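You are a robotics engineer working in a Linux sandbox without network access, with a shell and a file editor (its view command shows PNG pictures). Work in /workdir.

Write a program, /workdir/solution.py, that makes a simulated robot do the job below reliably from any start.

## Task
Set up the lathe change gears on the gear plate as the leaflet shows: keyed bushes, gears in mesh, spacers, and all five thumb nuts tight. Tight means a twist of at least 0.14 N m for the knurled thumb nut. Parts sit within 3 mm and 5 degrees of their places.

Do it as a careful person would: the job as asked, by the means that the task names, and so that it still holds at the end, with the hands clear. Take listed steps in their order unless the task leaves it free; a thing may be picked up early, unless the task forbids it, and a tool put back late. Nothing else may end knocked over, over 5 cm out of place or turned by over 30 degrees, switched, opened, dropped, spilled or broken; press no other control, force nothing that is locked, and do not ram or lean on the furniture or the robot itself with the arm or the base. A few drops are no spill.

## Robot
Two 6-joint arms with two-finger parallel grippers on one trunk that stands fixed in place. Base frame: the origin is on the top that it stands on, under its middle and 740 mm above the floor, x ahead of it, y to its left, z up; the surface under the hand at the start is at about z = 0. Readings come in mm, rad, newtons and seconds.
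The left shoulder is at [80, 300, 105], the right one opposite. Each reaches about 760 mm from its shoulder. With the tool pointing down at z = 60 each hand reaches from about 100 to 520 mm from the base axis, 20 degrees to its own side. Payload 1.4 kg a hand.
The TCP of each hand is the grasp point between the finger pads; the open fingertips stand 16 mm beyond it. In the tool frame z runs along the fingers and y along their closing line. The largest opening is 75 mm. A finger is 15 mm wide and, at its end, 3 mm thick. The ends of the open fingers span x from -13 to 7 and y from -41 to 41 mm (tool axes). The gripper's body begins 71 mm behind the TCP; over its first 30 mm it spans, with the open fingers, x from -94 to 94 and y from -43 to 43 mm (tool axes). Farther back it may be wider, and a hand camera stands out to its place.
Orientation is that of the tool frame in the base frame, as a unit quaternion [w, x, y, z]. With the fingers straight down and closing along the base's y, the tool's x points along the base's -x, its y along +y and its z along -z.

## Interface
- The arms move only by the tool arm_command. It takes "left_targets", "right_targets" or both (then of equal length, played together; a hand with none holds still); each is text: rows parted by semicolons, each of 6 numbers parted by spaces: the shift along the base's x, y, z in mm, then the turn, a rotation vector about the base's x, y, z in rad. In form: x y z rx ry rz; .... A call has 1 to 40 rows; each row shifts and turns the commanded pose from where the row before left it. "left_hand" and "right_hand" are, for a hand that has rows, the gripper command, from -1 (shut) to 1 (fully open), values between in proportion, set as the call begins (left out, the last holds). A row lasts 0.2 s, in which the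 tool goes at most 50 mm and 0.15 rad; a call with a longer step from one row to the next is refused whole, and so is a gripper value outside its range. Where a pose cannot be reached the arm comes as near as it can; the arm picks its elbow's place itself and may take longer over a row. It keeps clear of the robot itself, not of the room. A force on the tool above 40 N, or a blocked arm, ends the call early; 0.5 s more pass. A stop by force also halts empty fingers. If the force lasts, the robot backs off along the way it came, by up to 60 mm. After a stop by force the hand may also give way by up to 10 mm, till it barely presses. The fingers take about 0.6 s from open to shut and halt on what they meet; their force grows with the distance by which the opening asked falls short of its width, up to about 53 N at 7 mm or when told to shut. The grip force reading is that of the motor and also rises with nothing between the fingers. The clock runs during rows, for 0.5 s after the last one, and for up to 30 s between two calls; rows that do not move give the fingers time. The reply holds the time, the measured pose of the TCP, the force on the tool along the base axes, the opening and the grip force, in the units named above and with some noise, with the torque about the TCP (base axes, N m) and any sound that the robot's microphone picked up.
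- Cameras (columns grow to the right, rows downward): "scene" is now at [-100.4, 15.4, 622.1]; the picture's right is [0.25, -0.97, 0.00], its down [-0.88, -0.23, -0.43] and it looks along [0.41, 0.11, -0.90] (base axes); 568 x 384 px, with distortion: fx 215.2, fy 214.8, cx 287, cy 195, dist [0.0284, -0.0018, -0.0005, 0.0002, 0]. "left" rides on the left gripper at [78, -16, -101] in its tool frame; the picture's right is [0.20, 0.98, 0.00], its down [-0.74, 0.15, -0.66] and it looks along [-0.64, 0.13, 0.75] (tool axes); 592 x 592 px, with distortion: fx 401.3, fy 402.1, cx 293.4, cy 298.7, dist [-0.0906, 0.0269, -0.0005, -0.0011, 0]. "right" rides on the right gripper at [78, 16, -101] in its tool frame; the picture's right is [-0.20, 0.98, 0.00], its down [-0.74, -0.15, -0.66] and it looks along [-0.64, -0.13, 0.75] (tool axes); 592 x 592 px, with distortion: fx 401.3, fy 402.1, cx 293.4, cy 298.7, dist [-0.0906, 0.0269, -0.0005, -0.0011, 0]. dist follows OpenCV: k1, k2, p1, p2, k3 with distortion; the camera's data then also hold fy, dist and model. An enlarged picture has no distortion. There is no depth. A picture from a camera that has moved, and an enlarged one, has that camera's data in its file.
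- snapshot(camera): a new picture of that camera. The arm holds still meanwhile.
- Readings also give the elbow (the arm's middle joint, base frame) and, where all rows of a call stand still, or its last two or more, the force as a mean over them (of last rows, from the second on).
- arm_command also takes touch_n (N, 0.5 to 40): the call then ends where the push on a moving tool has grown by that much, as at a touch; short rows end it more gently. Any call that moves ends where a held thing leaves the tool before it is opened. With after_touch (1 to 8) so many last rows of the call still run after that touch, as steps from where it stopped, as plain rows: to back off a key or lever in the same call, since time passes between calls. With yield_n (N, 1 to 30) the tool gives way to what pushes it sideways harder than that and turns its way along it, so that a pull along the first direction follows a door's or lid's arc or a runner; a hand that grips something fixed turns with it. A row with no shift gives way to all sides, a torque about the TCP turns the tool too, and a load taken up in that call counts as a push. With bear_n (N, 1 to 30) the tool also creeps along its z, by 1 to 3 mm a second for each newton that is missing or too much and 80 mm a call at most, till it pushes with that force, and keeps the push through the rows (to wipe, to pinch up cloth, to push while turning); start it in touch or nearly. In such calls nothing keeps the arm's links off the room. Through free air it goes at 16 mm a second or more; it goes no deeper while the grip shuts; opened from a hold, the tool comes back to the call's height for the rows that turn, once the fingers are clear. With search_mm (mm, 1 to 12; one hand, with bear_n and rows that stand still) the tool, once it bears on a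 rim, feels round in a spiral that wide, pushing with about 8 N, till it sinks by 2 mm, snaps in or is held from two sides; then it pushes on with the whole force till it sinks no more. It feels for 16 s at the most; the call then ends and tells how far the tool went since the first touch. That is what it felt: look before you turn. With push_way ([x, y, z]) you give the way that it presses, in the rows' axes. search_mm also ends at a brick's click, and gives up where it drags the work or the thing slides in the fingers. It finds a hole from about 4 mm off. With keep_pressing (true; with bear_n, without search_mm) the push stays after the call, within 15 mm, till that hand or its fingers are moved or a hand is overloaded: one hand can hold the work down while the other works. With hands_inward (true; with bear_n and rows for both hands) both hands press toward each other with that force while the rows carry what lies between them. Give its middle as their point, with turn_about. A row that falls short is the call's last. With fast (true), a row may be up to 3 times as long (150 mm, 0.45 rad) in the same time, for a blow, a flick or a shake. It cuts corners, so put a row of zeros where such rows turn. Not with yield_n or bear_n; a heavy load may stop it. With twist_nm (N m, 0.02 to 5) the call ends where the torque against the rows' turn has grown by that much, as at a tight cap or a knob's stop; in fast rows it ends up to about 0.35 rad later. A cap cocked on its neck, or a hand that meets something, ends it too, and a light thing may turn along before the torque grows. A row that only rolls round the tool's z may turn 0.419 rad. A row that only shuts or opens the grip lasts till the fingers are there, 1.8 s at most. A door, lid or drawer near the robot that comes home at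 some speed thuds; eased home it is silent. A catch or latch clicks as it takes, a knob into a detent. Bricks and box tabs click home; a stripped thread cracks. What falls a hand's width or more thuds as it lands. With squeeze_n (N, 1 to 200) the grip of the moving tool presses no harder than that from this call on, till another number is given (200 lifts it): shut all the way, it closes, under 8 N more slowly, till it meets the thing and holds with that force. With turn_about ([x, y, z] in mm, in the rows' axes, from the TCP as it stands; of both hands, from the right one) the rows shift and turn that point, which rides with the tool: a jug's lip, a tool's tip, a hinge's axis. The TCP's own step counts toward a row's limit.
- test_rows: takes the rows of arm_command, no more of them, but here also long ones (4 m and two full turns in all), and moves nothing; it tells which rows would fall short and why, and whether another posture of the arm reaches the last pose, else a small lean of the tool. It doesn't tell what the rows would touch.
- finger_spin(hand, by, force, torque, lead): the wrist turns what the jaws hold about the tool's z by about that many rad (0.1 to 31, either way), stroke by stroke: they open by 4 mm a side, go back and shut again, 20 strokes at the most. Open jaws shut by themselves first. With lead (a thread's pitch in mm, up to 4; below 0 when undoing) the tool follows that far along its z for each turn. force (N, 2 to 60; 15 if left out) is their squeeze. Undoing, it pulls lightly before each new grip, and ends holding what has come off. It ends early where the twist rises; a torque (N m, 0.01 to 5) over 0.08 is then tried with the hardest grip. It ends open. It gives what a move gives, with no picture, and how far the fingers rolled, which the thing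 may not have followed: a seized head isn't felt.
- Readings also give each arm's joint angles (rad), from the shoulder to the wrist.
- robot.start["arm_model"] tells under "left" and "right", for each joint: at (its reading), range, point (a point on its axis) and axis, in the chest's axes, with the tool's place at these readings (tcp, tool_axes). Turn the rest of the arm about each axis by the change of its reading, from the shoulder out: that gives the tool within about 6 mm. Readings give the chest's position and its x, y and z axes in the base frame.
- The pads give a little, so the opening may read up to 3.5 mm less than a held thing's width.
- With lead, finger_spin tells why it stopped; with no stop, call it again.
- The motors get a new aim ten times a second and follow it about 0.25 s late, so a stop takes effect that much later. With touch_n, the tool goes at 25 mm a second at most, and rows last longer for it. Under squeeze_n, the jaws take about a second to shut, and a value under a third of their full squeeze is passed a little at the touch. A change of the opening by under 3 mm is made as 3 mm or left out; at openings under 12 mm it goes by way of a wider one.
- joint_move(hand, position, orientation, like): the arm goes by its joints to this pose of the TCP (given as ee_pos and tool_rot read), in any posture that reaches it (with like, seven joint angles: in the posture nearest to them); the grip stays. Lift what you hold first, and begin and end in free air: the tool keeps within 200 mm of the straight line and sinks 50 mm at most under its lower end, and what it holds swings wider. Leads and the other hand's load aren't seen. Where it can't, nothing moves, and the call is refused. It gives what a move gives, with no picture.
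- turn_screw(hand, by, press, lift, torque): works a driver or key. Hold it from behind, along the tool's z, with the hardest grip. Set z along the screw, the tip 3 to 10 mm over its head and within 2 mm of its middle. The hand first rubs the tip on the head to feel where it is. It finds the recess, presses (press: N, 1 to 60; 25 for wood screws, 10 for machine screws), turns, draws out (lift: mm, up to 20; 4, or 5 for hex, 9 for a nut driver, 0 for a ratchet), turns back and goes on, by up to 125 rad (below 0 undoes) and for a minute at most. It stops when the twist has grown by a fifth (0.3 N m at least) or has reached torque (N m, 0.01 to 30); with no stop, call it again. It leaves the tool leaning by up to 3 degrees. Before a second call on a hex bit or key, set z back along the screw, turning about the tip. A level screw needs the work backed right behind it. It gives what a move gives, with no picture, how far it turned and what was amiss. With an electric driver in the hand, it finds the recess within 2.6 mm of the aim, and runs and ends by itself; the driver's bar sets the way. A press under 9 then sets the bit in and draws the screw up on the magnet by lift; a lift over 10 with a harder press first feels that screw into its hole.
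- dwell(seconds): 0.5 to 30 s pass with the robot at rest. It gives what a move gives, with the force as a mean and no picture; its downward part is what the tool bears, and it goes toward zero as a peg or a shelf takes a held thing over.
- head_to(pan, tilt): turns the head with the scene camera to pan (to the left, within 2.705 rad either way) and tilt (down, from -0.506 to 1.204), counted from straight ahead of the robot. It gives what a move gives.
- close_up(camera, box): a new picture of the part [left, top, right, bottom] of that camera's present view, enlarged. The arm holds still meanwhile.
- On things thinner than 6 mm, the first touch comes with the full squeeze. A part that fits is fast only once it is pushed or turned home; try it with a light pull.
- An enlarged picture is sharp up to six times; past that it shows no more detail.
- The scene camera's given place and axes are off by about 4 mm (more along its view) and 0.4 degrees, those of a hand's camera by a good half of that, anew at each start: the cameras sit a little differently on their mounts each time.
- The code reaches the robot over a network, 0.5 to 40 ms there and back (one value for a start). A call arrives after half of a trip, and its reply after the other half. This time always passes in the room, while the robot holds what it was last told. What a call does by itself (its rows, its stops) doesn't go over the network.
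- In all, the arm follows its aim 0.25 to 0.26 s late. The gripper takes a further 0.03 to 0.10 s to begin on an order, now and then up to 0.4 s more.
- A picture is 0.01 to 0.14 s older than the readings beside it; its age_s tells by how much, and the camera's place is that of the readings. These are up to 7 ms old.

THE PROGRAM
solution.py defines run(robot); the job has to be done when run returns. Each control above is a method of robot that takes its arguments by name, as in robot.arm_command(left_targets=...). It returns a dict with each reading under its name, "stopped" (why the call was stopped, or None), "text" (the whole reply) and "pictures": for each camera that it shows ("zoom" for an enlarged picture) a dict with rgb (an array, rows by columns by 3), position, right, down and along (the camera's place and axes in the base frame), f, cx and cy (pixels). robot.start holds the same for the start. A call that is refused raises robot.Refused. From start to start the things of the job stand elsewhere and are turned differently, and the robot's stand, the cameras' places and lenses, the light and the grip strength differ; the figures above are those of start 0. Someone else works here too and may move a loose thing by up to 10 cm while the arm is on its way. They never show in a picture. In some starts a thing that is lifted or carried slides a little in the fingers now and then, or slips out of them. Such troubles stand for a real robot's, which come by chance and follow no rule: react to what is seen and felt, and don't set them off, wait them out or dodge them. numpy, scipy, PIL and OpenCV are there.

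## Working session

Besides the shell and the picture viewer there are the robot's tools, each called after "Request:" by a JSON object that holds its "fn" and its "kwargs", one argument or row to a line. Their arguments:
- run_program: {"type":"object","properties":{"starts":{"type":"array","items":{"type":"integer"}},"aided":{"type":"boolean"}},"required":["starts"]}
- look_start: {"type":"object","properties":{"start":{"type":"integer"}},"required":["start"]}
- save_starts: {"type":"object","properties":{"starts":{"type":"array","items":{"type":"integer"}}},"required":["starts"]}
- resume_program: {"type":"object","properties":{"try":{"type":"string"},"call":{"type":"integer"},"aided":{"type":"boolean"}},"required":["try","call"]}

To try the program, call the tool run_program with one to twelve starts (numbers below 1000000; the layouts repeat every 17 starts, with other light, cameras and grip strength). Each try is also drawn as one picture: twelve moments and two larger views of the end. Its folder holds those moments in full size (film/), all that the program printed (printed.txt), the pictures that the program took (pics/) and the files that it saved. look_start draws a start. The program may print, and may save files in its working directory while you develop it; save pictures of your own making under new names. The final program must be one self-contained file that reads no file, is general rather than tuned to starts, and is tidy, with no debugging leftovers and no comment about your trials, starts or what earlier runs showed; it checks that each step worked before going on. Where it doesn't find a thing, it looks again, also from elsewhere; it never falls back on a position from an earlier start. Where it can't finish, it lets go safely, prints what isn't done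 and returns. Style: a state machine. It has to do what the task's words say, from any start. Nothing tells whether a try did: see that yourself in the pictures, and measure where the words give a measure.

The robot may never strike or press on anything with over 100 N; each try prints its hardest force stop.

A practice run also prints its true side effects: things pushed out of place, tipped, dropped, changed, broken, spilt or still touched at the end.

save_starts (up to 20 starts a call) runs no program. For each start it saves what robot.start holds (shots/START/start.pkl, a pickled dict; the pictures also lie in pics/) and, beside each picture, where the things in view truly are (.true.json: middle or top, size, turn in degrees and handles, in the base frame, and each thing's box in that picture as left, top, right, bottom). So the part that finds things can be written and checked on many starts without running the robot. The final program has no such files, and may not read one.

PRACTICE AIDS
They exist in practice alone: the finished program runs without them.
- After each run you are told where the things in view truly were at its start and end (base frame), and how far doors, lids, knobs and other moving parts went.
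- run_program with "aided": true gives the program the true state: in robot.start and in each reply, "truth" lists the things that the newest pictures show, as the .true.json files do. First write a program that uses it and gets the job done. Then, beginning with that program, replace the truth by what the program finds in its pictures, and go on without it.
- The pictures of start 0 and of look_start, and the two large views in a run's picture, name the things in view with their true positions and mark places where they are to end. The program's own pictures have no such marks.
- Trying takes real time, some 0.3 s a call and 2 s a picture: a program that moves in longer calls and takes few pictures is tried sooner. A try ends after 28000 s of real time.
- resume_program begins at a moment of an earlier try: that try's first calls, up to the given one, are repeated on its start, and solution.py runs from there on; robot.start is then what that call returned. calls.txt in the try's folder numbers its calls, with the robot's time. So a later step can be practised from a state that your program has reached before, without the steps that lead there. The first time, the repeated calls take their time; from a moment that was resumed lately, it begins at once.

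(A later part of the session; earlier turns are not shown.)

```bash
cd /workdir && cat src/g_arm.py src/h_head.py
```

```text
from f_bench import *
# ---------------------------------------------------------------- the arms

FINGERTIP = 15.6
FULL_OPENING = 75.0
TRAVEL_ROOM = 16.0
STICKING = np.array([-5, 14, -13, 8, 8, -8]) * 1e-3
FINGER_BACK = np.array([(4.63, 0.12, 15.62), (-5.54, 0.04, 15.55), (-18, 0.03, 1.6), (-45.11, 1.81, -28.79)])
FINGER_FRONT = np.array([(4.63, 0.12, 15.62), (5.28, 2.68, 15.93), (5.58, 7.47, -11.89), (5.95, 18.56, -39.17)])
FINGER_ROOT = np.array([(6, 1, -12), (6, 26, -56), (6, 26, -72), (6, 1, -72), (-70, 1, -58), (-70, 26, -72)])
FINGER_BALLS = np.array([(x, y, z, radius) for z, y, radius, xs in [
    (14, 1.5, 1.6, (3.2, -0.5, -4.2)), (9, 2.2, 2.8, (2.5, -3, -8.5)), (2, 3, 3.2, (2.5, -6, -14)),
    (-7, 4, 4.5, (1.2, -10, -21)), (-19, 6, 7, (-1, -15, -30)), (-34, 9, 10, (-4, -23, -43)),
    (-56, 13, 17, (-9, -43, -78))] for x in xs])
HAND_BALLS = np.array([(-10, 26, -76, 19), (-10, -26, -76, 19), (-76, 26, -76, 19), (-76, -26, -76, 19),
                       (-48, 0, -105, 38), (-44, 0, -150, 34)], float)
CAMERA_BALLS = np.array([(83, 17, -106, 17), (50, 13, -110, 9), (15, 8, -114, 9)], float)


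class Setback(Exception):
    """A step did not work out."""


def finger_points(points, side, opening):
    points = np.array(points)
    points[:, 1] = side * (points[:, 1] + opening / 2)
    return points


def fingers_shape(opening):
    """The outlines of both fingers as the hand's camera sees them, in the tool's frame."""
    shape = Shape((1, 1), 1)
    for side, outline in itertools.product((-1, 1), (FINGER_BACK, FINGER_FRONT)):
        shape.wire(finger_points(outline, side, opening), 1)
    return shape.finish()


class Linkage:
    """An arm: a swivel, three parallel bends (shoulder, elbow, wrist), a side bend and a roll.

    The methods take one pose or set of angles, or an array of them.
    """

    def __init__(self, model, chest):
        used = norm(model["axis"], axis=1) > 0.5
        swivel, shoulder, elbow, wrist, side, roll = np.array(model["point"])[used] + chest
        axes = unit(np.array(model["axis"])[used])
        tool = pose(nearest_rotation(np.transpose(model["tool_axes"])), np.add(model["tcp"], chest))
        crossing = roll + axes[5] * (axes[5] @ (side - roll))
        self.base = swivel[:2]
        self.crossing = apply(inverse(tool), crossing)
        self.shoulder = np.array([norm(shoulder[:2] - self.base), shoulder[2]])
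        self.lengths = norm([elbow - shoulder, wrist - elbow, crossing - wrist], axis=1)
        signs = np.sign([axes[0, 2], 1, 1, 1, axes[4] @ np.cross(crossing - wrist, axes[3]),
                         axes[5] @ tool[:3, 2]])
        travel = np.array(model["range"])[used].T - np.array(model["at"])[used]
        self.low, self.high = np.sort(self.angles(tool) + signs * travel, 0)
        self.low[2] = max(self.low[2], 0.15)

    def angles(self, tool):
        crossing = tool[..., :3, :3] @ self.crossing + tool[..., :3, 3]
        swivel = heading_of(crossing[..., :2] - self.base)
        outward = np.stack([np.cos(swivel), np.sin(swivel), 0 * swivel], -1)
        x_axis, z_axis = tool[..., :3, 0], tool[..., :3, 2]
        pitch = np.arctan2((z_axis * outward).sum(-1), z_axis[..., 2]) % (2 * np.pi)
        side = np.arcsin(np.clip((z_axis * np.cross(UP, outward)).sum(-1), -1, 1))
        unrolled = outward * np.cos(pitch)[..., None] - UP * np.sin(pitch)[..., None]
        roll = np.arctan2((np.cross(unrolled, x_axis) * z_axis).sum(-1), (unrolled * x_axis).sum(-1))
        upper, lower, last = self.lengths
        out = norm(crossing[..., :2] - self.base, axis=-1) - last * np.sin(pitch) - self.shoulder[0]
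        up = crossing[..., 2] - last * np.cos(pitch) - self.shoulder[1]
        elbow = np.arccos(np.clip((out ** 2 + up ** 2 - upper ** 2 - lower ** 2) / (2 * upper * lower), -1, 1))
        lift = np.arctan2(out, up) - np.arctan2(lower * np.sin(elbow), upper + lower * np.cos(elbow))
        return np.stack([swivel, lift, elbow, pitch - lift - elbow, side, roll], -1)

    def skeleton(self, angles):
        """The places of the shoulder, the elbow, the wrist, the last two axes' crossing and their motor."""
        slants = np.cumsum(angles[..., [1, 2, 3, 3]] * (1, 1, 1, 0) - (0, 0, 0, np.pi / 2), -1)
        links = np.r_[self.lengths, 55][:, None] * np.stack([np.sin(slants), np.cos(slants)], -1)
        out, up = np.moveaxis(self.shoulder + np.cumsum(np.insert(links, 0, 0, axis=-2), -2), -1, 0)
        swivel = angles[..., :1]
        return np.stack([self.base[0] + out * np.cos(swivel), self.base[1] + out * np.sin(swivel), up], -1)

    def tool(self, angles):
        bends = np.stack([angles[..., 0], angles[..., 1:4].sum(-1), -angles[..., 4]], -1)
        rotation = (Rotation.from_euler("ZYX", bends) * Rotation.from_rotvec(angles[..., 5:] * UP)).as_matrix()
        return poses(rotation, self.skeleton(angles)[..., 3, :] - rotation @ self.crossing)

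    def balls(self, angles):
        """Balls (x, y, z, radius) that cover the links."""
        mix = np.array([(0.35, 0.65, 0, 0, 0), (0, 1, 0, 0, 0), (0, 0.75, 0.25, 0, 0), (0, 0.5, 0.5, 0, 0),
                        (0, 0.25, 0.75, 0, 0), (0, 0, 1, 0, 0), (0, 0, 0.3, 0.7, 0), (0, 0, 0, 0, 1)])
        centres = mix @ self.skeleton(angles)
        radii = np.array([45, 62, 62, 50, 45, 48, 42, 45.0])[:, None]
        return np.concatenate([centres, np.broadcast_to(radii, centres[..., :1].shape)], -1)

    def leeway(self, angles):
        """How far the nearest joint is from its end."""
        return np.minimum(angles - self.low, self.high - angles).min(-1)


class Arm:
    """Moves a hand by its true pose, which it learns to tell from the readings as it sees the plate."""

    def __init__(self, robot, side, bench):
        self.robot, self.side, self.bench = robot, side, bench
        self.linkage = Linkage(robot.start["arm_model"][side], robot.start["chest position"])
        self.hear(robot.start)
        self.aim = self.reading
        self.wide = View(robot.start["pictures"][side])
        self.mount = inverse(self.reading) @ self.wide.pose
        self.held = self.hold = None
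        # Unknown: the joints' zeros, the sag of three of them, the base's place and the hand's seat.
        self.errors = np.zeros(18)
        self.doubt = np.diag(np.r_[np.array([1.5, 1, 1.5, 3, 3, 3]) * DEG, [0.7 * DEG] * 3,
                                   5, 5, 1.5, [0.15 * DEG] * 2, [1.0] * 3, 0.15 * DEG] ** 2)

    # ---- readings

    def read(self, name):
        return self.reply[f"{self.side}_{name}"]

    def hear(self, reply):
        self.reply = reply
        self.reading = pose(Rotation.from_quat(np.roll(self.read("tool_rot"), -1)).as_matrix(), self.read("ee_pos"))

    @property
    def opening(self):
        return self.read("grip_width")

    @property
    def tool(self):
        return self.true_pose(self.reading, self.errors)

    @property
    def camera(self):
        return self.tool @ self.mount

    def angle_errors(self, angles, errors):
        out = norm(self.linkage.skeleton(angles)[..., :2] - self.linkage.base, axis=-1)
        levers = (out[..., [3, 3, 3]] - out[..., :3]) * (1, 1, 3) - (280, 190, 0)
        return errors[:6] + (errors[6:9] * levers / 200) @ np.eye(6)[1:4]

    def true_pose(self, reading, errors):
        angles = self.linkage.angles(reading)
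        tool = self.linkage.tool(angles + self.angle_errors(angles, errors))
        return nudge(np.r_[errors[9:14], 0]) @ tool @ nudge(np.r_[errors[14:], 0, 0])

    def angles_for(self, tools):
        """The joints' angles, as they would read, for true poses."""
        base, seat = nudge(np.r_[self.errors[9:14], 0]), nudge(np.r_[self.errors[14:], 0, 0])
        angles = true = self.linkage.angles(inverse(base) @ tools @ inverse(seat))
        for _ in range(3):
            angles = true - self.angle_errors(angles, self.errors)
        return angles

    def reading_for(self, tools):
        return self.linkage.tool(self.angles_for(tools))

    def learn(self, fit, place, *vague):
        """Takes in that a thing which stands at `place` was seen as in `fit`."""
        def miss(errors):
            return step_of(inverse(place) @ self.true_pose(self.reading, errors) @ self.mount @ fit.pose)

        self.errors, self.doubt = take_in(self.errors, self.doubt, miss, fit, *vague)

    # ---- room

    def balls(self, tools=None, opening=None, loaded=False):
        """Balls that cover the arm and the hand at these poses, and the held part if `loaded`."""
        tools = self.tool if tools is None else tools
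        opening = self.opening if opening is None else opening
        hand = [finger_points(FINGER_BALLS, side, opening) for side in (-1, 1)]
        hand += [HAND_BALLS, CAMERA_BALLS * (1, np.sign(self.mount[1, 3]), 1, 1)]
        if loaded and self.held:
            rims = np.vstack([ring(self.held.kind.radius - 3, 12), ring(self.held.kind.radius / 3, 4)])
            hand.append(carried(self.hold, at_height(at_height(rims, 3), 3)))
        return np.concatenate([carried(tools, np.vstack(hand)), self.linkage.balls(self.linkage.angles(tools))], -2)

    def room(self, tools, opening=None, skip=None, loaded=False, others=()):
        """The free distance round the arm at these poses. Only the fingers may come near the table."""
        balls = self.balls(tools, opening, loaded)
        heights = (balls[..., 2] - balls[..., 3])[..., 0 if loaded else 2 * len(FINGER_BALLS):]
        return np.minimum(self.bench.room(balls, skip, others), heights.min(-1))

    def leeway(self, tools):
        return self.linkage.leeway(self.angles_for(tools))

    def postures(self, swivels, radii, heights, tilts, rolls):
        """Tool poses for all combinations of these values, counted from the arm's base."""
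        swivel, radius, height, tilt, roll = grid(swivels, radii, heights, tilts, rolls).T
        places = np.c_[self.linkage.base + radius[:, None] * np.c_[np.cos(swivel), np.sin(swivel)], height]
        return hand_poses(places, swivel + roll, tilt)

    def route(self, goal):
        """True poses along a way of the joints to the goal that keeps clear of everything."""
        ends = np.array([self.true_pose(self.aim, self.errors), goal])
        first, last = self.linkage.angles(ends)
        margin = TRAVEL_ROOM if self.errors.any() else 2.5 * TRAVEL_ROOM
        others = [arm.balls() + (0, 0, 0, 15) for arm in self.bench.arms if arm is not self]
        end_balls, end_rooms = self.balls(ends), self.room(ends, loaded=True, others=others)

        def free(tools):
            away = norm(self.balls(tools)[:, None] - end_balls, axis=-1).mean(-1)
            needed = np.minimum((end_rooms - 2 + 0.15 * away).min(-1), margin)
            return self.room(tools, loaded=True, others=others) >= needed

        def between(start, end):
            count = int(abs(end - start) @ (500, 500, 350, 250, 200, 130) / 10) + 2
            return self.linkage.tool(np.linspace(start, end, count))

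        if free(between(first, last)).all():
            return between(first, last)
        stops = np.vstack([[raised(end, height) for end in ends for height in (20, 45, 80)],
                           self.postures(np.linspace(first[0], last[0], 4), [190, 250, 320, 400, 500],
                                         [115, 160, 220], [0, 0.4], [first[5], -first[5], -last[5], 0])])
        stops = stops[self.leeway(stops) > 0.03]
        nodes = np.vstack([first, last, self.linkage.angles(stops[free(stops)])])
        weighted = nodes * (1.5, 1.5, 1, 0.7, 0.7, 0.7)
        costs = cdist(weighted, weighted) + 0.05
        for _ in range(400):
            lengths, parents = dijkstra(costs, indices=1, return_predecessors=True)
            if np.isinf(lengths[0]):
                break
            node, legs = 0, []
            while node != 1 and free(leg := between(nodes[node], nodes[parents[node]])).all():
                node, legs = parents[node], legs + [leg]
            if node == 1:
                return np.vstack(legs)
            costs[node, parents[node]] = costs[parents[node], node] = 0
        raise Setback(f"the {self.side} arm finds no free way")

    # ---- motion

    def rows(self, readings):
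        steps = [offset(after, before) for before, after in zip([self.aim, *readings], readings)]
        return {f"{self.side}_targets": ";".join(" ".join(f"{value:.5f}" for value in step) for step in steps)}

    def play(self, readings, **options):
        """Sends the hand through poses (as they would read), one a row. Gives the reason of a stop."""
        for first in range(0, len(readings), 40):
            batch = readings[first:first + 40]
            self.hear(self.robot.arm_command(**self.rows(batch), **options))
            self.aim = batch[-1]
            if self.reply["stopped"] or "out of reach" in self.reply["text"]:
                self.aim = self.reading
                return self.reply["stopped"] or "out of reach"
        return None

    def follow(self, readings, **options):
        if stop := self.play(readings, **options):
            raise Setback(f"the {self.side} arm did not get through: {stop}")

    def can_reach(self, tool):
        """Whether the robot would let the hand go straight to this pose."""
        return "fall short" not in self.robot.test_rows(**self.rows(self.line(tool, 15)[:40]))["text"]

    def travel(self, goal):
        readings = self.reading_for(self.route(goal))
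        steps = np.array([offset(after, before) for before, after in zip(readings, readings[1:])])
        shares = np.maximum(norm(steps[:, :3], axis=1) / 42, norm(steps[:, 3:], axis=1) / 0.145)
        chosen, spent = [], 0.0
        for reading, share in zip(readings, shares):
            if spent + share > 1:
                chosen.append(reading)
                spent = 0.0
            spent += share
        self.follow(chosen + [readings[-1]] * 3)

    def line(self, tool, pace):
        """Readings along a straight way to a true pose, `pace` mm apart at most."""
        way = offset(self.reading_for(tool), self.aim)
        count = int(max(norm(way[:3]) / pace, norm(way[3:]) / min(pace / 60, 0.1))) + 1
        return [shifted(self.aim, way * (row + 1) / count) for row in range(count)]

    def shaken(self, readings, strengths):
        """The poses with a to and fro of the joints laid over them, which undoes their sticking."""
        shakes = np.outer(strengths * (-1.0) ** np.arange(len(readings)), STICKING)
        angles = self.linkage.angles(np.array(readings)) + shakes
        return list(self.linkage.tool(np.clip(angles, self.linkage.low + 0.003, self.linkage.high - 0.003)))

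    def move(self, tool, pace=15.0):
        self.follow(self.line(tool, pace))

    def settle(self, tool, within=0.6):
        """Brings the hand to a pose in free air as exactly as it can be done."""
        for _ in range(4):
            way = self.line(tool, 12)
            self.follow(way[:-1] + self.shaken([way[-1]] * 11, np.r_[np.linspace(2, 0.5, 8), 0, 0, 0]))
            miss = offset(self.reading, self.aim)
            note('   settle', deg(miss))  #D
            self.aim = shifted(self.aim, miss * (1.0 if norm(miss[:3]) > 2 else 0.6))
            if norm(miss[:2]) < within and abs(miss[2]) < 2 * within and norm(miss[3:]) < within * DEG:
                break

    def glide(self, tool, pace=1.5):
        """Moves slowly and without sticking, so that the hand follows the line and gives way easily."""
        way = self.line(tool, pace)
        self.follow(self.shaken(way + [way[-1]] * 4, np.r_[np.full(len(way), 1.5), 1.2, 0.9, 0.6, 0]))

    def grip(self, opening, force=200):
        share = 2 * min(opening, FULL_OPENING) / FULL_OPENING - 1
        self.play([self.aim], squeeze_n=force, **{f"{self.side}_hand": share})

    # ---- pictures

    def look(self, at=None, radius=0.0):
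        """A picture with the fingers masked; enlarged round the point `at` if that is given."""
        if at is None:
            view = View(self.robot.snapshot(camera=self.side)["pictures"][self.side])
        else:
            box = self.wide.box_round(apply(inverse(self.camera), at), radius)
            view = View(self.robot.close_up(camera=self.side, box=box)["pictures"]["zoom"])
        margin = int(view.focal[0] / 80) + 1
        tip = np.vstack([FINGER_BACK[:3], FINGER_FRONT[:3]])
        rest = np.vstack([FINGER_BACK[2:], FINGER_FRONT[2:], FINGER_ROOT])
        for side, points in itertools.product((-1, 1), (tip, rest)):
            view.cover(apply(inverse(self.mount), finger_points(points, side, self.opening)), margin)
        return view

    def find_mount(self):
        """Finds where the camera really sits from how it sees the fingers."""
        box = [int(value) for value in np.tile(self.wide.size, 2) * (0.24, 0.26, 0.76, 0.78)]
        views = [View(self.robot.snapshot(camera=self.side)["pictures"][self.side]),
                 View(self.robot.close_up(camera=self.side, box=box)["pictures"]["zoom"])]
        fit = fit_pose(views, [(fingers_shape(self.opening), np.eye(4))], inverse(self.mount),
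                       [3] * 3 + [0.2 * DEG] * 3, [6, 5, 4, 3, 2, 1.5, 1, 0.6, 0.4])
        note('mount', self.side, fit.share, deg(offset(inverse(fit.pose), self.mount)))  #D
        if fit.share > 0.6:
            self.mount = inverse(fit.pose)
        return fit.share > 0.6
from g_arm import *
# ---------------------------------------------------------------- the head

FAR_MERIT = 0.95


class Head:
    """The scene camera. It learns how it really sits by looking at the plate from several sides."""

    def __init__(self, robot, bench):
        self.robot, self.bench = robot, bench
        self.wide = View(robot.start["pictures"]["scene"])
        self.seat = np.eye(4)

    @property
    def camera(self):
        return self.wide.pose @ self.seat

    def turn(self, pan, tilt=1.2):
        self.robot.head_to(pan=float(np.clip(wrap(pan), -2.7, 2.7)), tilt=tilt)
        self.wide = View(self.robot.snapshot(camera="scene")["pictures"]["scene"])

    def bearing(self, point):
        return heading_of(point[:2] - MAST[-1, :2])

    def sees(self, point):
        seen = apply(inverse(self.camera), point)
        return seen[2] > 0 and self.wide.shows(self.wide.project(seen), 35)

    def look(self, at, radius):
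        box = self.wide.box_round(apply(inverse(self.camera), at), radius)
        view = View(self.robot.close_up(camera="scene", box=box)["pictures"]["zoom"])
        view.pose = self.camera
        return view

    def find_fixtures(self):
        """Finds the plate and the leaflet in the present picture."""
        plate = find_plate(self.wide)
        place = self.camera @ plate.pose
        close = self.look(place[:3, 3], 175)
        plate = fit_on_table(close, PLATE, [place, place @ upright(0, 0, 0, np.pi)])
        leaflet = find_leaflet(self.wide, self.camera @ plate.pose)
        self.bench.plate, self.bench.leaflet = self.camera @ plate.pose, self.camera @ leaflet.pose
        note('fixtures', plate.share, leaflet.share)  #D
        return plate.share > 0.55 and leaflet.share > 0.45

    def calibrate(self):
        """Finds the camera's seat, and with it the exact places of the plate and the leaflet."""
        rough, leaflet = self.bench.plate, inverse(self.bench.plate) @ self.bench.leaflet
        values, doubt = np.zeros(10), np.diag(np.r_[3, 3, 5, [0.5 * DEG] * 3, 20, 20, 0.3, 0.05] ** 2)
        for aside, tilt in ((-1.0, 1.15), (0, 0.65), (1.0, 1.15), (0, 1.2)):
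            self.turn(self.bearing(rough[:3, 3]) + aside, tilt)
            fit = refit_plate([self.look(rough[:3, 3], 175)], inverse(self.camera) @ self.bench.plate, 25)

            def miss(trial):
                return step_of(inverse(rough @ upright(*trial[6:])) @ self.wide.pose @ nudge(trial[:6]) @ fit.pose)

            note('head', fit.share, deg(miss(values)))  #D
            if fit.share > 0.5:
                values, doubt = take_in(values, doubt, miss, fit)
                self.seat, self.bench.plate = nudge(values[:6]), rough @ upright(*values[6:])
        note('head seat', deg(values[:6]), values[6:])  #D
        self.bench.leaflet = self.bench.plate @ leaflet

    def search(self, wanted, near, aside=None):
        """Looks over the table, from a point outward, till the loose parts include the wanted kinds."""
        spots = at_height(grid(np.arange(-7, 8), np.arange(-7, 8)) @ [(200, 0), (100, 173)] + near[:2], 0)
        spots = spots[norm(spots - self.bench.plate[:3, 3], axis=1) < 640]
        spots = sorted(spots, key=lambda spot: norm(spot - near))
        if aside is not None:
            self.turn(aside)
            spots = [spot for spot in spots if self.sees(spot)]
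        while spots and wanted - Counter(part.kind for part in self.bench.loose):
            spot = spots.pop(next((k for k, spot in enumerate(spots[:8]) if self.sees(spot)), 0))
            if not self.sees(spot):
                self.turn(self.bearing(spot), min(np.arctan2(MAST[-1, 2], norm(spot[:2] - MAST[-1, :2])), 1.2))
            gather_parts(self.bench, self.look(spot, 145), self.camera, spot, wanted)


def gather_parts(bench, view, camera, spot, wanted):
    """Adds the wanted parts that an enlarged picture shows round a spot of the table to the loose ones."""
    view.cover(apply(inverse(camera) @ bench.leaflet, on_leaflet(LEAFLET_FACE)), 5)
    rings = round_things(view, camera, spot[:2] - 170, spot[:2] + 170)
    for point in rings[np.argsort(-rings[:, 0]), 1:][:20]:
        taken = any(norm(point[:2] - part.pose[:2, 3]) < part.kind.radius + 11 for part in bench.loose)
        if taken or bench.from_plate(point) < 5:
            continue
        kind, fit = identify(view, camera, point)
        place = camera @ fit.pose
        whole = fit.count > 0.8 * len(visible_edges([(kind.shape, np.eye(4))], fit.pose, room=1.0)[0])
        if fit.merit > 0.85: note('  found', kind.name, '%.2f' % fit.merit, whole, place[:3, 3], round(yaw_of(place) / DEG))  #D
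        if whole and fit.merit > FAR_MERIT:
            bench.loose.append(Part(kind, upright(*place[:2, 3], 0, yaw_of(place)), fit.merit))
            bench.table.append(place[:2, 3])
            alike = [part for part in bench.loose if part.kind is kind]
            if len(alike) > wanted[kind]:
                bench.loose.remove(min(alike, key=lambda part: part.merit))
```

```bash
cd /workdir && cat src/i_hand.py src/j_stud.py
```

```text
from h_head import *
# ---------------------------------------------------------------- what a hand can do

NEAR_MERIT = 1.0
CLEAR_KEY = 0.7
HOVER = 45.0
FINGER_PLAY = 14.0
TILTS = np.array([0, 0.15, -0.15, 0.3, -0.3, 0.45, -0.45, 0.6, -0.6, 0.72, -0.75, 0.82])
ALL_ROUND = np.arange(0, 360, 7.5) * DEG


def drawn_back(tools, height):
    """The poses from which a hand comes down to these."""
    return poses(tools[..., :3, :3], tools[..., :3, 3] + height * (UP - tools[..., :3, 2] * (0.7, 0.7, 0)))


def grasps_of(kind):
    """The tool's poses, in a part's own frame, in which the fingers hold it well."""
    headings = ALL_ROUND
    if kind is BUSH:
        headings = ALL_ROUND[abs(np.sin(ALL_ROUND)) < 0.55]
    elif kind in GEARS.values():
        gaps = (np.arange(kind.teeth) + 0.5) * 2 * np.pi / kind.teeth
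        headings = np.r_[gaps + np.pi / 2, gaps - np.pi / 2][:kind.teeth * (1 + kind.teeth % 2)]
    headings, tilts = grid(headings, TILTS).T
    lowest = (FINGER_BACK[:3, 0] * np.sin(tilts[:, None]) + FINGER_BACK[:3, 2] * np.cos(tilts[:, None])).max(1)
    pad = np.array([-1.0, 0.0, FINGERTIP - 5.5])
    heights = kind.tips + lowest - pad[0] * np.sin(tilts) - pad[2] * np.cos(tilts)
    return hand_poses(heights[:, None] * UP, headings, tilts, pad)


class Hand(Arm):
    """An arm that sees and handles the parts."""

    def __init__(self, robot, side, bench):
        super().__init__(robot, side, bench)
        self.plate = None         # where this hand last saw the plate
        self.calibrated = False

    # ---- choosing poses

    def effort(self, tools, opening, skip=None):
        """How awkward it is to work at each pose; infinite where it can't be done."""
        above = drawn_back(tools, HOVER)
        leeway = np.minimum(self.leeway(tools), self.leeway(above))
        efforts, able = np.full(len(tools), np.inf), leeway > 0.05
        if able.any():
            room = np.minimum(self.room(tools[able], opening, skip), self.room(above[able], opening, skip))
            tilts = np.arccos(np.clip(-tools[able, 2, 2], -1, 1))
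            far = norm(tools[able, :2, 3] - self.linkage.base, axis=1) / 450
            efforts[able] = np.where(room > 1, 0.3 / (leeway[able] + 0.1) + 6 / (abs(room) + 2) + 2 * tilts + far ** 2,
                                     np.inf)
        return efforts

    def viewpoints(self, point, distance, room):
        """Poses with this much room from which a point shows, `distance` beyond the TCP."""
        headings, tilts = grid(ALL_ROUND, [0, 0.25, 0.5]).T
        tools = hand_poses(point, headings, tilts, np.array([15 - 0.5 * distance, 0, distance]))
        tools = tools[self.leeway(tools) > 0.15]
        return tools[self.room(tools, FULL_OPENING) > room] if len(tools) else tools

    def park(self, swivel=2.2):
        goal = self.postures([np.sign(self.linkage.base[1]) * swivel], [280], [130], [0], [0])[0]
        if norm(offset(goal, self.tool)[:3]) > 40:
            self.travel(goal)

    # ---- seeing

    def in_hand(self):
        return [(self.held.kind.shape, self.tool @ self.hold)] if self.held else []

    def see_plate(self, reach=9, close=()):
        plate = self.bench.plate
        blockers = [(shape, inverse(plate) @ place) for shape, place in self.bench.blockers(plate) + self.in_hand()]
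        views = [self.look(), *close]
        fit = refit_plate(views, inverse(self.camera) @ plate, reach, blockers)
        note('  plate %.2f' % fit.share, fit.count, deg(step_of(inverse(plate) @ self.camera @ fit.pose)))  #D
        if fit.share < 0.5 or fit.count < 80:
            raise Setback(f"the {self.side} hand doesn't see the plate")
        self.learn(fit, plate)
        self.plate = self.camera @ fit.pose

    def look_at(self, kind, place, reach):
        return self.look(apply(place, kind.height / 2 * UP), max(kind.radius, 0.8 * kind.height) + reach + 4)

    def see_part(self, kind, guess, reach, lean=0.02, blockers=(), trust=0.0, view=None, with_key=False):
        """The pose of a part that is thought to be at `guess`, or None if it doesn't show there."""
        view = view or self.look_at(kind, guess, reach)
        blockers = [(shape, inverse(guess) @ place) for shape, place in blockers]
        fit = locate(view, kind, inverse(self.camera) @ guess, reach, lean, blockers, trust)
        note('  see', kind.name, 'sh %.2f lk %.2f key %.2f' % (fit.share, fit.likeness, fit.key), fit.count, deg(offset(self.camera @ fit.pose, guess)))  #D
        return self.camera @ fit.pose if fit.merit > NEAR_MERIT and (fit.key > CLEAR_KEY or not with_key) else None

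    def see_loose(self, part):
        """The pose of a loose part, or None if it isn't there. The first look at it adds to the calibration."""
        place = self.see_part(part.kind, part.pose, 20, trust=0.3)
        if place is None or np.isinf(part.merit):
            return place
        seen = Fit(inverse(self.camera) @ place, 1e6 * np.eye(6), 1, 0)
        self.learn(seen, upright(*part.pose[:3, 3], yaw_of(place)), (3, 3, 1, DEG, DEG, 1))
        part.merit = np.inf
        return self.camera @ seen.pose

    def see_held(self):
        """Measures anew how the held part lies in the fingers. Gives the picture."""
        kind, guess = self.held.kind, self.tool @ self.hold
        view = self.look_at(kind, guess, 5)
        for reach, lean in ((3, 0.05), (9, 0.2)):
            place = self.see_part(kind, guess, reach, lean, [(PLATE, self.bench.plate)], 1.5, view)
            if place is not None:
                self.hold = inverse(self.tool) @ place
                return view
        raise Setback(f"the {kind.name} doesn't show in the fingers")

    def see_placed(self, part, reach=3, with_key=False):
        """The pose, in the plate's frame, of a part that was put on a stud, or None if it isn't there."""
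        blockers = self.bench.blockers(self.plate, part) + self.in_hand() + [(PLATE, self.plate)]
        place = self.see_part(part.kind, self.plate @ part.pose, reach, 0.01, blockers, 0.6, with_key=with_key)
        return None if place is None else inverse(self.plate) @ place

    def search(self, wanted, spot):
        """Looks for parts round a spot of the table."""
        tools = self.viewpoints(spot, 170, 25)
        if len(tools):
            self.travel(tools[np.argmax(self.leeway(tools) - 3 * tools[:, 2, 2])])
            self.grip(FULL_OPENING)
            gather_parts(self.bench, self.look(spot, 160), self.camera, spot, wanted)

    def calibrate(self):
        """Learns how the camera sits and how the readings are off, by looking at the plate from three sides."""
        for roll in (0, 1.5, -1.5):
            tools = self.viewpoints(raised(self.bench.plate, PLATE_TOP)[:3, 3], 125, 40)
            if not len(tools):
                raise Setback(f"the {self.side} hand can't get a look at the plate")
            self.travel(tools[np.argmin(abs(self.linkage.angles(tools)[:, 5] - roll) + 3 * tools[:, 2, 2])])
            self.settle(self.tool, within=10)
            if not self.calibrated:
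                self.calibrated = self.find_mount()
            self.see_plate(50 if roll == 0 else 30)
        self.calibrated = True
        note('errors', self.errors[:9] / DEG, self.errors[9:])  #D

    # ---- handling

    def holds(self, kind):
        return -5 < self.opening - kind.width < 3

    def take(self, part, grasp):
        """Grips a part from right above it and lifts it. `grasp` is the tool's pose in the part's frame."""
        kind = part.kind
        self.settle(drawn_back(part.pose @ grasp, kind.height - kind.tips + 7), within=1.5)
        place = self.see_part(kind, part.pose, 5, trust=1.5)
        if place is None:
            return False
        part.pose = upright(*place[:3, 3], yaw_of(place))
        self.glide(drawn_back(part.pose @ grasp, kind.height - kind.tips + 3), 3)
        self.glide(part.pose @ grasp, 3)
        if norm(offset(self.tool, part.pose @ grasp)[:3]) > 4:
            raise Setback(f"the fingers don't get down round the {kind.name}")
        if norm(offset(self.tool, part.pose @ grasp)[:3]) > 1.3:
            self.settle(part.pose @ grasp, within=0.8)
        note('at grasp', deg(offset(self.tool, part.pose @ grasp)))  #D
        self.grip(0)
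        note('gripped', self.opening, self.read('grasp_force'))  #D
        if not self.holds(kind):
            raise Setback(f"the fingers missed the {kind.name}")
        self.bench.loose.remove(part)
        self.held, self.hold = part, inverse(grasp)
        self.move(drawn_back(part.pose @ grasp, HOVER), 8)
        if not self.holds(kind):
            raise Setback(f"the {kind.name} slipped out")
        return True

    def let_go(self):
        """Opens the fingers round the part, which rests on something, and draws them back."""
        self.glide(self.tool)
        self.grip(self.held.kind.width + 9)
        self.held = None
        self.glide(drawn_back(self.tool, 24), 4)
        self.move(drawn_back(self.tool, HOVER - 20))

    def put_down(self, place):
        """Sets the held part on the table."""
        part = self.held
        self.travel(drawn_back(place @ inverse(self.hold), HOVER))
        self.settle(raised(place, 10) @ inverse(self.hold), within=2)
        for depth in (6, 10, 14):
            self.glide(raised(place, -depth) @ inverse(self.hold), 2)
            note('down', depth, (self.tool @ self.hold)[2, 3])  #D
            if (self.tool @ self.hold)[2, 3] > 2.5 - depth:
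                break
        part.pose, part.tried = place, []
        self.bench.loose.append(part)
        self.let_go()
from i_hand import *
# ---------------------------------------------------------------- work on a stud

LOWER = PLATE_TOP + FLANGE
UPPER = LOWER + GEAR_HEIGHT
BUSH_TOP = PLATE_TOP + BUSH_HEIGHT
THREAD_START = 57.0
THREAD_PITCH = 1.25
TIGHTENING = 0.26         # N m beyond the friction of the wrist


@dataclass
class Step:
    kind: Kind
    stud: int
    seat: float               # the height of the part's underside when it is home
    mate: int = None          # the stud with the gear that this one has to mesh with

    def __str__(self):
        return f"{self.kind.name} on stud {self.stud + 1}"

    def place(self, yaw, height=None):
        return upright(*STUDS[self.stud], self.seat if height is None else height, yaw)

    def meshed(self, yaw, stud, teeth, other_yaw):
        """The yaw nearest to this one in which the gear meshes with one on another stud."""
        line = heading_of(STUDS[stud] - STUDS[self.stud])
        phase = (line - yaw) * self.kind.teeth + (line + np.pi - other_yaw) * teeth
        return yaw + wrap(phase - np.pi) / self.kind.teeth


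STEPS = [*(Step(BUSH, stud, PLATE_TOP) for stud in range(5)),
         Step(GEARS[24], 2, LOWER), Step(GEARS[25], 1, LOWER, mate=2), Step(GEARS[22], 0, LOWER, mate=1),
         Step(GEARS[27], 4, LOWER), Step(GEARS[20], 3, LOWER, mate=4),
         Step(GEARS[28], 3, UPPER), Step(GEARS[26], 2, UPPER, mate=3),
         *(Step(SPACER, stud, UPPER) for stud in (0, 1, 4)),
         *(Step(NUT, stud, SHOULDER) for stud in range(5))]


class Fitting:
    """One hand putting one step's part on its stud. Heights and yaws are the part's, in the plate's frame."""

    def __init__(self, hand, step):
        self.hand, self.step, self.bench = hand, step, hand.bench
        self.yaw = 0.0
        self.headings = self.free_headings()

    # ---- planning

    def upright_tools(self, plate, headings, height):
        grasp = grasps_of(self.step.kind)[0]
        return hand_poses(apply(plate, (*STUDS[self.step.stud], height)), headings, 0, inverse(grasp)[:3, 3])

    def free_headings(self):
        """For a nut the widest sweep of the hand over the stud, clockwise; else all headings, best first."""
        swivel = heading_of(apply(self.bench.plate, (*STUDS[self.step.stud], 0))[:2] - self.hand.linkage.base)
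        headings = swivel + np.linspace(1.8, -1.8, 37)
        efforts = self.hand.effort(self.upright_tools(self.bench.plate, headings, self.step.seat),
                                   self.step.kind.width + FINGER_PLAY)
        if self.step.kind is not NUT:
            return headings[np.argsort(efforts)]
        runs, count = ndimage.label(np.isfinite(efforts))
        return max((headings[runs == run + 1] for run in range(count)), key=len, default=headings[:1])

    def entry_yaws(self, grasps):
        """The yaw in which the part goes on, for each way of holding it."""
        if self.step.kind in (BUSH, NUT):
            return self.headings[0] - hand_heading(grasps) - yaw_of(self.bench.plate)
        return np.full(len(grasps), yaw_of(self.bench.stacks[self.step.stud][0].pose))

    def effort(self, grasps):
        """How awkward the step is for each way of holding the part."""
        places = np.array([self.step.place(yaw) for yaw in self.entry_yaws(grasps)])
        fit = -grasps[:, 2, 2] > np.cos(0.12 if self.step.kind is NUT else 0.42)
        efforts = np.full(len(grasps), np.inf)
        if len(self.headings) > 10 and fit.any():
            efforts[fit] = self.hand.effort((self.bench.plate @ places @ grasps)[fit], self.step.kind.width + 9)
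        return efforts

    # ---- lowering

    def tool_at(self, height, extra_yaw=0.0):
        return self.hand.plate @ self.step.place(self.yaw + extra_yaw, height) @ inverse(self.hand.hold)

    @property
    def part_pose(self):
        return inverse(self.hand.plate) @ self.hand.tool @ self.hand.hold

    @property
    def height(self):
        return self.part_pose[2, 3]

    def measure(self):
        self.hand.see_plate(close=[self.hand.see_held()])

    def align(self, height, within):
        for _ in range(3):
            self.hand.settle(self.tool_at(height), within)
            self.measure()
            miss = offset(self.part_pose, self.step.place(self.yaw, height))
            note(' align', height, deg(miss))  #D
            if norm(miss[:2]) < within and abs(miss[2]) < 2 * within and norm(miss[3:]) < 1.2 * within * DEG:
                return
        self.hand.settle(self.tool_at(height), within)

    def lower(self, bottom):
        """Lowers the part stage by stage, till it is at the bottom or is held up."""
        for height in np.r_[np.arange(self.height - 6, bottom + 2, -6), bottom]:
            self.hand.glide(self.tool_at(height))
            note(' lower %.1f' % height, deg(offset(self.part_pose, self.step.place(self.yaw, 0))), self.hand.read('wrist_force'))  #D
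            if self.height > height + 4:
                return

    def wiggle(self):
        """Rocks the part to and fro under a light push."""
        height, phases = self.height - 5, np.linspace(0, 2 * np.pi, 40)
        tools = [shifted(self.tool_at(height, 6 * DEG * np.sin(phase)),
                         2 * np.sin(phase / 2) * np.array([np.cos(5 * phase), np.sin(5 * phase), 0]))
                 for phase in phases]
        self.hand.follow(self.hand.shaken(self.hand.reading_for(np.array(tools)), 1.5 * (phases < 6.2)))
        note(' wiggled', deg(offset(self.part_pose, self.step.place(self.yaw, 0))))  #D

    def pass_down(self, top, bottom, find_yaw, within=0.8, push=0.0):
        """Brings the part from `top` down to `bottom`, anew and a little turned where it is held up."""
        for extra in np.array([0, 0, 2, -2]) * DEG:
            self.yaw = find_yaw() + extra
            self.align(top, within)
            self.lower(bottom - push)
            if self.height > bottom + 2:
                self.wiggle()
                self.lower(bottom - push)
            if self.height < bottom + 2:
                return
            self.hand.glide(self.tool_at(top), 2)
        raise Setback(f"the {self.step} doesn't go down")

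    def mesh_yaw(self):
        mate = self.bench.stacks[self.step.mate][-1]
        seen = self.hand.see_placed(mate)
        if seen is not None:
            mate.pose = upright(*mate.pose[:3, 3], yaw_of(seen))
        return self.step.meshed(self.yaw, self.step.mate, mate.kind.teeth, yaw_of(mate.pose))

    def put_on(self):
        """Carries the held part to the stud and lowers it as far as it goes."""
        hand, step = self.hand, self.step
        hand.plate = self.bench.plate
        entry = self.yaw = self.entry_yaws(inverse(hand.hold)[None])[0]
        hand.travel(self.tool_at(STUD_TOP + 24))
        if step.kind in (BUSH, NUT):
            self.pass_down(STUD_TOP + 4, THREAD_START if step.kind is NUT else step.seat, lambda: entry, 1.1, 4)
            return
        self.pass_down(STUD_TOP + 5, BUSH_TOP + 3, lambda: entry, within=2)
        if step.mate is None:
            self.pass_down(BUSH_TOP + 3, step.seat, lambda: entry, push=4)
        elif step.seat == UPPER:
            self.pass_down(BUSH_TOP + 3, step.seat, self.mesh_yaw, push=4)
        else:
            self.pass_down(BUSH_TOP + 3, UPPER + 3, lambda: entry)
            self.pass_down(UPPER + 3, step.seat, self.mesh_yaw, push=4)

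    def turn_for(self, later):
        """Turns the seated gear so that a later one finds both its teeth and its key."""
        key = yaw_of(self.bench.stacks[later.stud][-1].pose)
        self.yaw = self.step.meshed(self.yaw, later.stud, later.kind.teeth, key)
        self.align(self.step.seat + 1, 0.6)
        self.lower(self.step.seat - 2)

    # ---- screwing

    def twist(self, headings, height, **options):
        """Turns the hand over the stud through these headings."""
        return self.hand.play(list(self.hand.reading_for(self.upright_tools(self.hand.plate, headings, height))),
                              **options)

    @property
    def torque(self):
        return self.hand.read("moment")[2]

    def screw_down(self):
        """Turns the held nut down its thread, stroke by stroke, till it is tight."""
        hand = self.hand
        first, last = self.headings[[0, -1]]
        sweep = np.linspace(first, last, int((first - last) / 0.14) + 2)
        height, free_torques = min(self.height, THREAD_START), []
        for _ in range(int(60 / (first - last))):
            start = hand_heading(hand.tool)
            hand.glide(self.upright_tools(hand.plate, first, height - 2))
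            stop = self.twist(sweep[1:], height - 2, twist_nm=0.15)
            turned = (start - hand_heading(hand.tool) + 0.5) % (2 * np.pi) - 0.5
            height = max(height - THREAD_PITCH * turned / (2 * np.pi), SHOULDER)
            note(' stroke', stop, '%.2f h %.1f tq %.3f' % (turned, height, self.torque), hand.opening, deg(offset(hand.tool, self.upright_tools(hand.plate, hand_heading(hand.tool), height))))  #D
            if stop and self.tighten(first - turned, last, height, np.median(free_torques or [0.1])):
                return
            if not stop:
                free_torques.append(self.torque)
            height = self.grip_anew(height)
        raise Setback(f"the {self.step} doesn't get tight")

    def tighten(self, heading, last, height, friction):
        """Turns on in small steps till the nut bears the tightening torque, or the sweep is used up."""
        for angle in np.arange(heading, last, -0.1):
            self.twist(np.array([angle - 0.05, angle - 0.1]), height - 1)
            note('  tighten %.2f tq %.3f' % (wrap(hand_heading(self.hand.tool) - heading), self.torque), friction, self.hand.opening)  #D
            if self.torque - friction > TIGHTENING:
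                return True
        return False

    def grip_anew(self, height):
        """Opens, turns back, looks how high the nut is and grips it again. Gives that height."""
        hand, nut = self.hand, self.hand.held
        hand.glide(hand.tool)
        hand.grip(NUT.width + FINGER_PLAY)
        hand.held = None
        first = self.headings[0]
        now = first - (first - hand_heading(hand.tool) + 0.5) % (2 * np.pi) + 0.5
        if stop := self.twist(np.linspace(now, first, int(abs(first - now) / 0.4) + 2)[1:], height + 2, fast=True):
            raise Setback(f"the hand didn't turn back: {stop}")
        hand.settle(self.upright_tools(hand.plate, first, height), 0.8)
        seen = hand.see_placed(Part(NUT, self.step.place(0, height)))
        if seen is None:
            raise Setback(f"the {self.step} is gone")
        note(' nut at', seen[:3, 3] - (*STUDS[self.step.stud], 0))  #D
        hand.grip(0)
        hand.held = nut
        return seen[2, 3]
```

```bash
cd /workdir && cat src/k_job.py
```

```text
from j_stud import *
# ---------------------------------------------------------------- the job

DETOUR = 2.5              # the effort of setting a part down and taking it again
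PATIENCE = 8              # setbacks that one step may have


class Job:
    """A state machine: each state is a method that gives the next state, or None at the end."""

    def __init__(self, robot):
        self.robot, self.bench = robot, Bench()
        self.head = Head(robot, self.bench)
        self.hands = self.bench.arms = [Hand(robot, side, self.bench) for side in ("left", "right")]
        self.steps = list(STEPS)
        self.hand = self.part = self.grasp = None
        self.fittings = {}
        self.setbacks = self.looks = 0
        self.state = self.find_fixtures

    def run(self):
        while self.state:
            checkpoint(self)  #D
            try:
                self.state = self.state()
            except (Setback, self.robot.Refused) as setback:
                print(f"Setback: {setback}")
                note('SETBACK', setback)  #D
                self.setbacks += 1
                self.state = self.recover if self.setbacks < PATIENCE else self.give_up
        print("Not done: " + ", ".join(map(str, self.steps)) if self.steps else "The gear train is set up.")

    # ---- helpers

    @property
    def step(self):
        return self.steps[0]

    @property
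    def wanted(self):
        return Counter(step.kind for step in self.steps)

    @property
    def missing(self):
        return self.wanted - Counter(part.kind for part in self.bench.loose)

    def use(self, hand):
        """Makes this the working hand; the other one gets out of its way."""
        for other in self.hands:
            if other is not hand:
                other.park()
        self.hand = hand
        if not hand.calibrated:
            hand.calibrate()

    def look_behind(self):
        """Looks with the hands where the arms and the mast hide the table from the head."""
        for hand in sorted(self.hands, key=lambda hand: norm(hand.linkage.base - self.bench.plate[:2, 3])):
            base = np.r_[hand.linkage.base, 0]
            away = unit(base - MAST[-1, :3] * (0.7, 1, 0))
            for spot in (base + 150 * away, base + 330 * away, base * (0, 0.2, 0) - (100, 0, 0)):
                if self.missing:
                    self.use(hand)
                    hand.search(self.wanted, spot)

    def options(self, part):
        """The best way to take a part with each hand: (effort, hand, grasp, whether it can go straight on)."""
        grasps = grasps_of(part.kind)
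        if part.pose[2, 3] > PLATE_TOP / 2:
            grasps = grasps[grasps[:, 2, 2] < -0.999]
        onward = {hand: self.fittings[hand].effort(grasps) for hand in self.hands}
        detour = min(efforts.min() for efforts in onward.values()) + DETOUR
        for hand in self.hands:
            efforts = hand.effort(part.pose @ grasps, part.kind.width + FINGER_PLAY, part)
            efforts += np.minimum(onward[hand], detour) + 0.2 * (hand is not self.hand)
            efforts += 0.4 * (part.kind is BUSH) * np.cos(hand_heading(grasps))
            for tried in part.tried:
                efforts += 4 * np.exp(-8 * ((part.pose @ grasps - tried)[:, :3, :3] ** 2).sum((1, 2)))
            best = efforts.argmin()
            yield efforts[best], hand, grasps[best], onward[hand][best] < detour

    def free_place(self):
        """A place on the table for the held part, from where it can go straight on its stud."""
        hand, kind = self.hand, self.hand.held.kind
        spots = at_height(grid(np.arange(0, 520, 20), np.arange(-520, 520, 20)), 0)
        room = self.bench.room(at_height(spots + 5 * UP, kind.radius)[:, None])
        reaches = {other: abs(norm(spots[:, :2] - other.linkage.base, axis=1) - 300) / 100 for other in self.hands}
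        builder = min(self.hands, key=lambda other: self.fittings[other].effort(grasps_of(kind)).min())
        drawbacks = reaches[hand] ** 2 + reaches[builder] ** 2 + 60 / np.clip(room, 1, 60)
        drawbacks[(room < 14) | ~self.bench.on_table(spots, kind.radius)] = np.inf
        for spot in spots[np.argsort(drawbacks)][:min(np.isfinite(drawbacks).sum(), 120):3]:
            places = np.array([upright(*spot, yaw) for yaw in ALL_ROUND[::3]])
            efforts = hand.effort(places @ inverse(hand.hold), kind.width + FINGER_PLAY)
            for place in places[np.argsort(efforts)][:np.isfinite(efforts).sum()]:
                effort, _, _, straight = min(self.options(Part(kind, place)), key=lambda option: option[0])
                if straight and np.isfinite(effort):
                    return place
        raise Setback(f"there is no free place for the {kind.name}")

    # ---- states

    def find_fixtures(self):
        for pan in (0.0, 0.6, -0.6, 1.2, -1.2):
            if self.head.find_fixtures():
                return self.clear_view
            self.head.turn(pan, 1.0)
        print("The gear plate or the leaflet is not to be seen.")
        return None

    def clear_view(self):
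        for hand in self.hands:
            hand.park()
        self.head.calibrate()
        return self.survey

    def survey(self):
        """Seeks the parts that are still needed and whose places aren't known."""
        near = (self.part.pose if self.part else self.bench.plate)[:3, 3]
        for aside in (None, 1.7, -1.7):
            if self.missing:
                for hand in self.hands:
                    hand.park(2.2 if aside is None else 1.5)
                self.head.search(self.wanted, near, aside)
            if aside is None:
                self.look_behind()
        if self.missing[self.step.kind] == self.wanted[self.step.kind]:
            raise Setback(f"no {self.step.kind.name} is to be seen")
        return self.begin_step

    def begin_step(self):
        self.fittings = {hand: Fitting(hand, self.step) for hand in self.hands}
        self.looks = 0
        return self.choose if self.step.kind in (BUSH, NUT) else self.read_key

    def read_key(self):
        """Looks which way the key of the step's bush points."""
        bush = self.bench.stacks[self.step.stud][0]
        place = self.bench.plate @ bush.pose
        self.use(min(self.hands, key=lambda hand: norm(hand.linkage.base - self.bench.plate[:2, 3])))
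        tools = self.hand.viewpoints(raised(place, 20)[:3, 3], 52, 10)
        facing = np.cos(hand_heading(tools) - yaw_of(place)) + 0.2 / self.hand.leeway(tools)
        facing += 4 * abs(tools[:, 2, 2] + np.cos(0.25))
        for tool in tools[np.argsort(facing)][::12]:
            self.hand.travel(tool)
            self.hand.grip(FULL_OPENING)
            self.hand.see_plate()
            seen = self.hand.see_placed(bush, with_key=True)
            if seen is not None:
                note(' key', wrap(yaw_of(seen) - yaw_of(bush.pose)) / DEG, wrap(yaw_of(seen) - yaw_of(self.bench.stacks[self.step.stud][-1].pose)) / DEG)  #D
                bush.pose = upright(*bush.pose[:3, 3], yaw_of(seen))
                return self.choose
        raise Setback(f"the key on stud {self.step.stud + 1} doesn't show")

    def choose(self):
        """Picks the part, the hand and the grasp."""
        options = [(*option, part) for part in self.bench.loose if part.kind is self.step.kind
                   for option in self.options(part)]
        if not options:
            return self.survey
        effort, hand, self.grasp, self.straight, self.part = min(options, key=lambda option: option[0])
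        note(' choice', hand.side, '%.1f' % effort, self.straight, self.part.pose[:3, 3], hand.linkage.angles(self.part.pose @ self.grasp), 'tilt %.2f' % np.arcsin(-self.grasp[2, 0]))  #D
        if np.isinf(effort):
            raise Setback(f"no {self.step.kind.name} is within reach")
        self.use(hand)
        return self.approach

    def approach(self):
        """Goes above the part and looks how it really lies."""
        hand, part = self.hand, self.part
        hand.travel(drawn_back(part.pose @ self.grasp, HOVER))
        hand.grip(part.kind.width + FINGER_PLAY)
        place = hand.see_loose(part)
        if place is None:
            return self.forget
        change = offset(place, part.pose)
        part.pose = upright(*place[:3, 3], yaw_of(place))
        self.looks += 1
        if self.looks > 12:
            raise Setback(f"there is no good way to take the {part.kind.name}")
        if norm(change[:2]) > 6 or abs(change[5]) > 6 * DEG:
            return self.choose
        if not hand.can_reach(part.pose @ self.grasp):
            part.tried.append(part.pose @ self.grasp)
            return self.choose
        return self.take

    def forget(self):
        self.bench.loose.remove(self.part)
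        raise Setback(f"the {self.part.kind.name} is not where it was")

    def take(self):
        self.part.tried.append(self.part.pose @ self.grasp)
        if not self.hand.take(self.part, self.grasp):
            return self.forget
        self.hand.see_held()
        fits = np.isfinite(self.fittings[self.hand].effort(inverse(self.hand.hold)[None])[0])
        return self.put_on if self.straight and fits else self.set_aside

    def set_aside(self):
        place = self.free_place()
        note(' aside', place[:3, 3])  #D
        self.hand.put_down(place)
        return self.choose

    def put_on(self):
        fitting = self.fittings[self.hand]
        fitting.put_on()
        if self.step.kind is NUT:
            return self.screw_down
        if self.step.seat == UPPER and self.steps[1].mate == self.step.stud:
            fitting.turn_for(self.steps[1])
        return self.check

    def screw_down(self):
        self.fittings[self.hand].screw_down()
        return self.check

    def check(self):
        """Lets go, and looks whether the part is home."""
        hand, step, part = self.hand, self.step, self.part
        hand.let_go()
        hand.grip(FULL_OPENING)
        hand.see_plate()
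        seen = hand.see_placed(Part(step.kind, step.place(self.fittings[hand].yaw)), 5)
        part.pose = self.bench.plate @ (step.place(0) if seen is None else seen)
        if seen is None:
            raise Setback(f"the {step} doesn't show")
        note('PLACED', step, deg(offset(seen, step.place(self.fittings[hand].yaw))))  #D
        if norm(offset(seen, step.place(0))[:3]) > 2:
            self.bench.loose.append(part)
            raise Setback(f"the {step} is not home")
        stack = self.bench.stacks[step.stud]
        stack.append(Part(step.kind, step.place(yaw_of(seen))))
        if step.kind.keyed:
            stack[0].pose = step.place(yaw_of(seen), PLATE_TOP)
        self.steps.pop(0)
        self.setbacks = 0
        return self.begin_step if self.steps else self.retire

    def recover(self):
        """Frees the working hand of what it holds, and begins the step again."""
        hand = self.hand
        if hand is None:
            return self.clear_view
        if hand.held and not hand.holds(hand.held.kind):
            hand.held.pose, hand.held = hand.tool, None
        if not hand.held:
            hand.grip(max(hand.opening, self.step.kind.width + 9))
        hand.glide(raised(hand.tool, np.clip(STUD_TOP + 45 - hand.tool[2, 3], 0, 70)), 3)
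        if hand.held:
            hand.put_down(self.free_place())
        return self.survey

    def give_up(self):
        return None

    def retire(self):
        for hand in self.hands:
            hand.park()
        return None


def run(robot):
    Job(robot).run()
```

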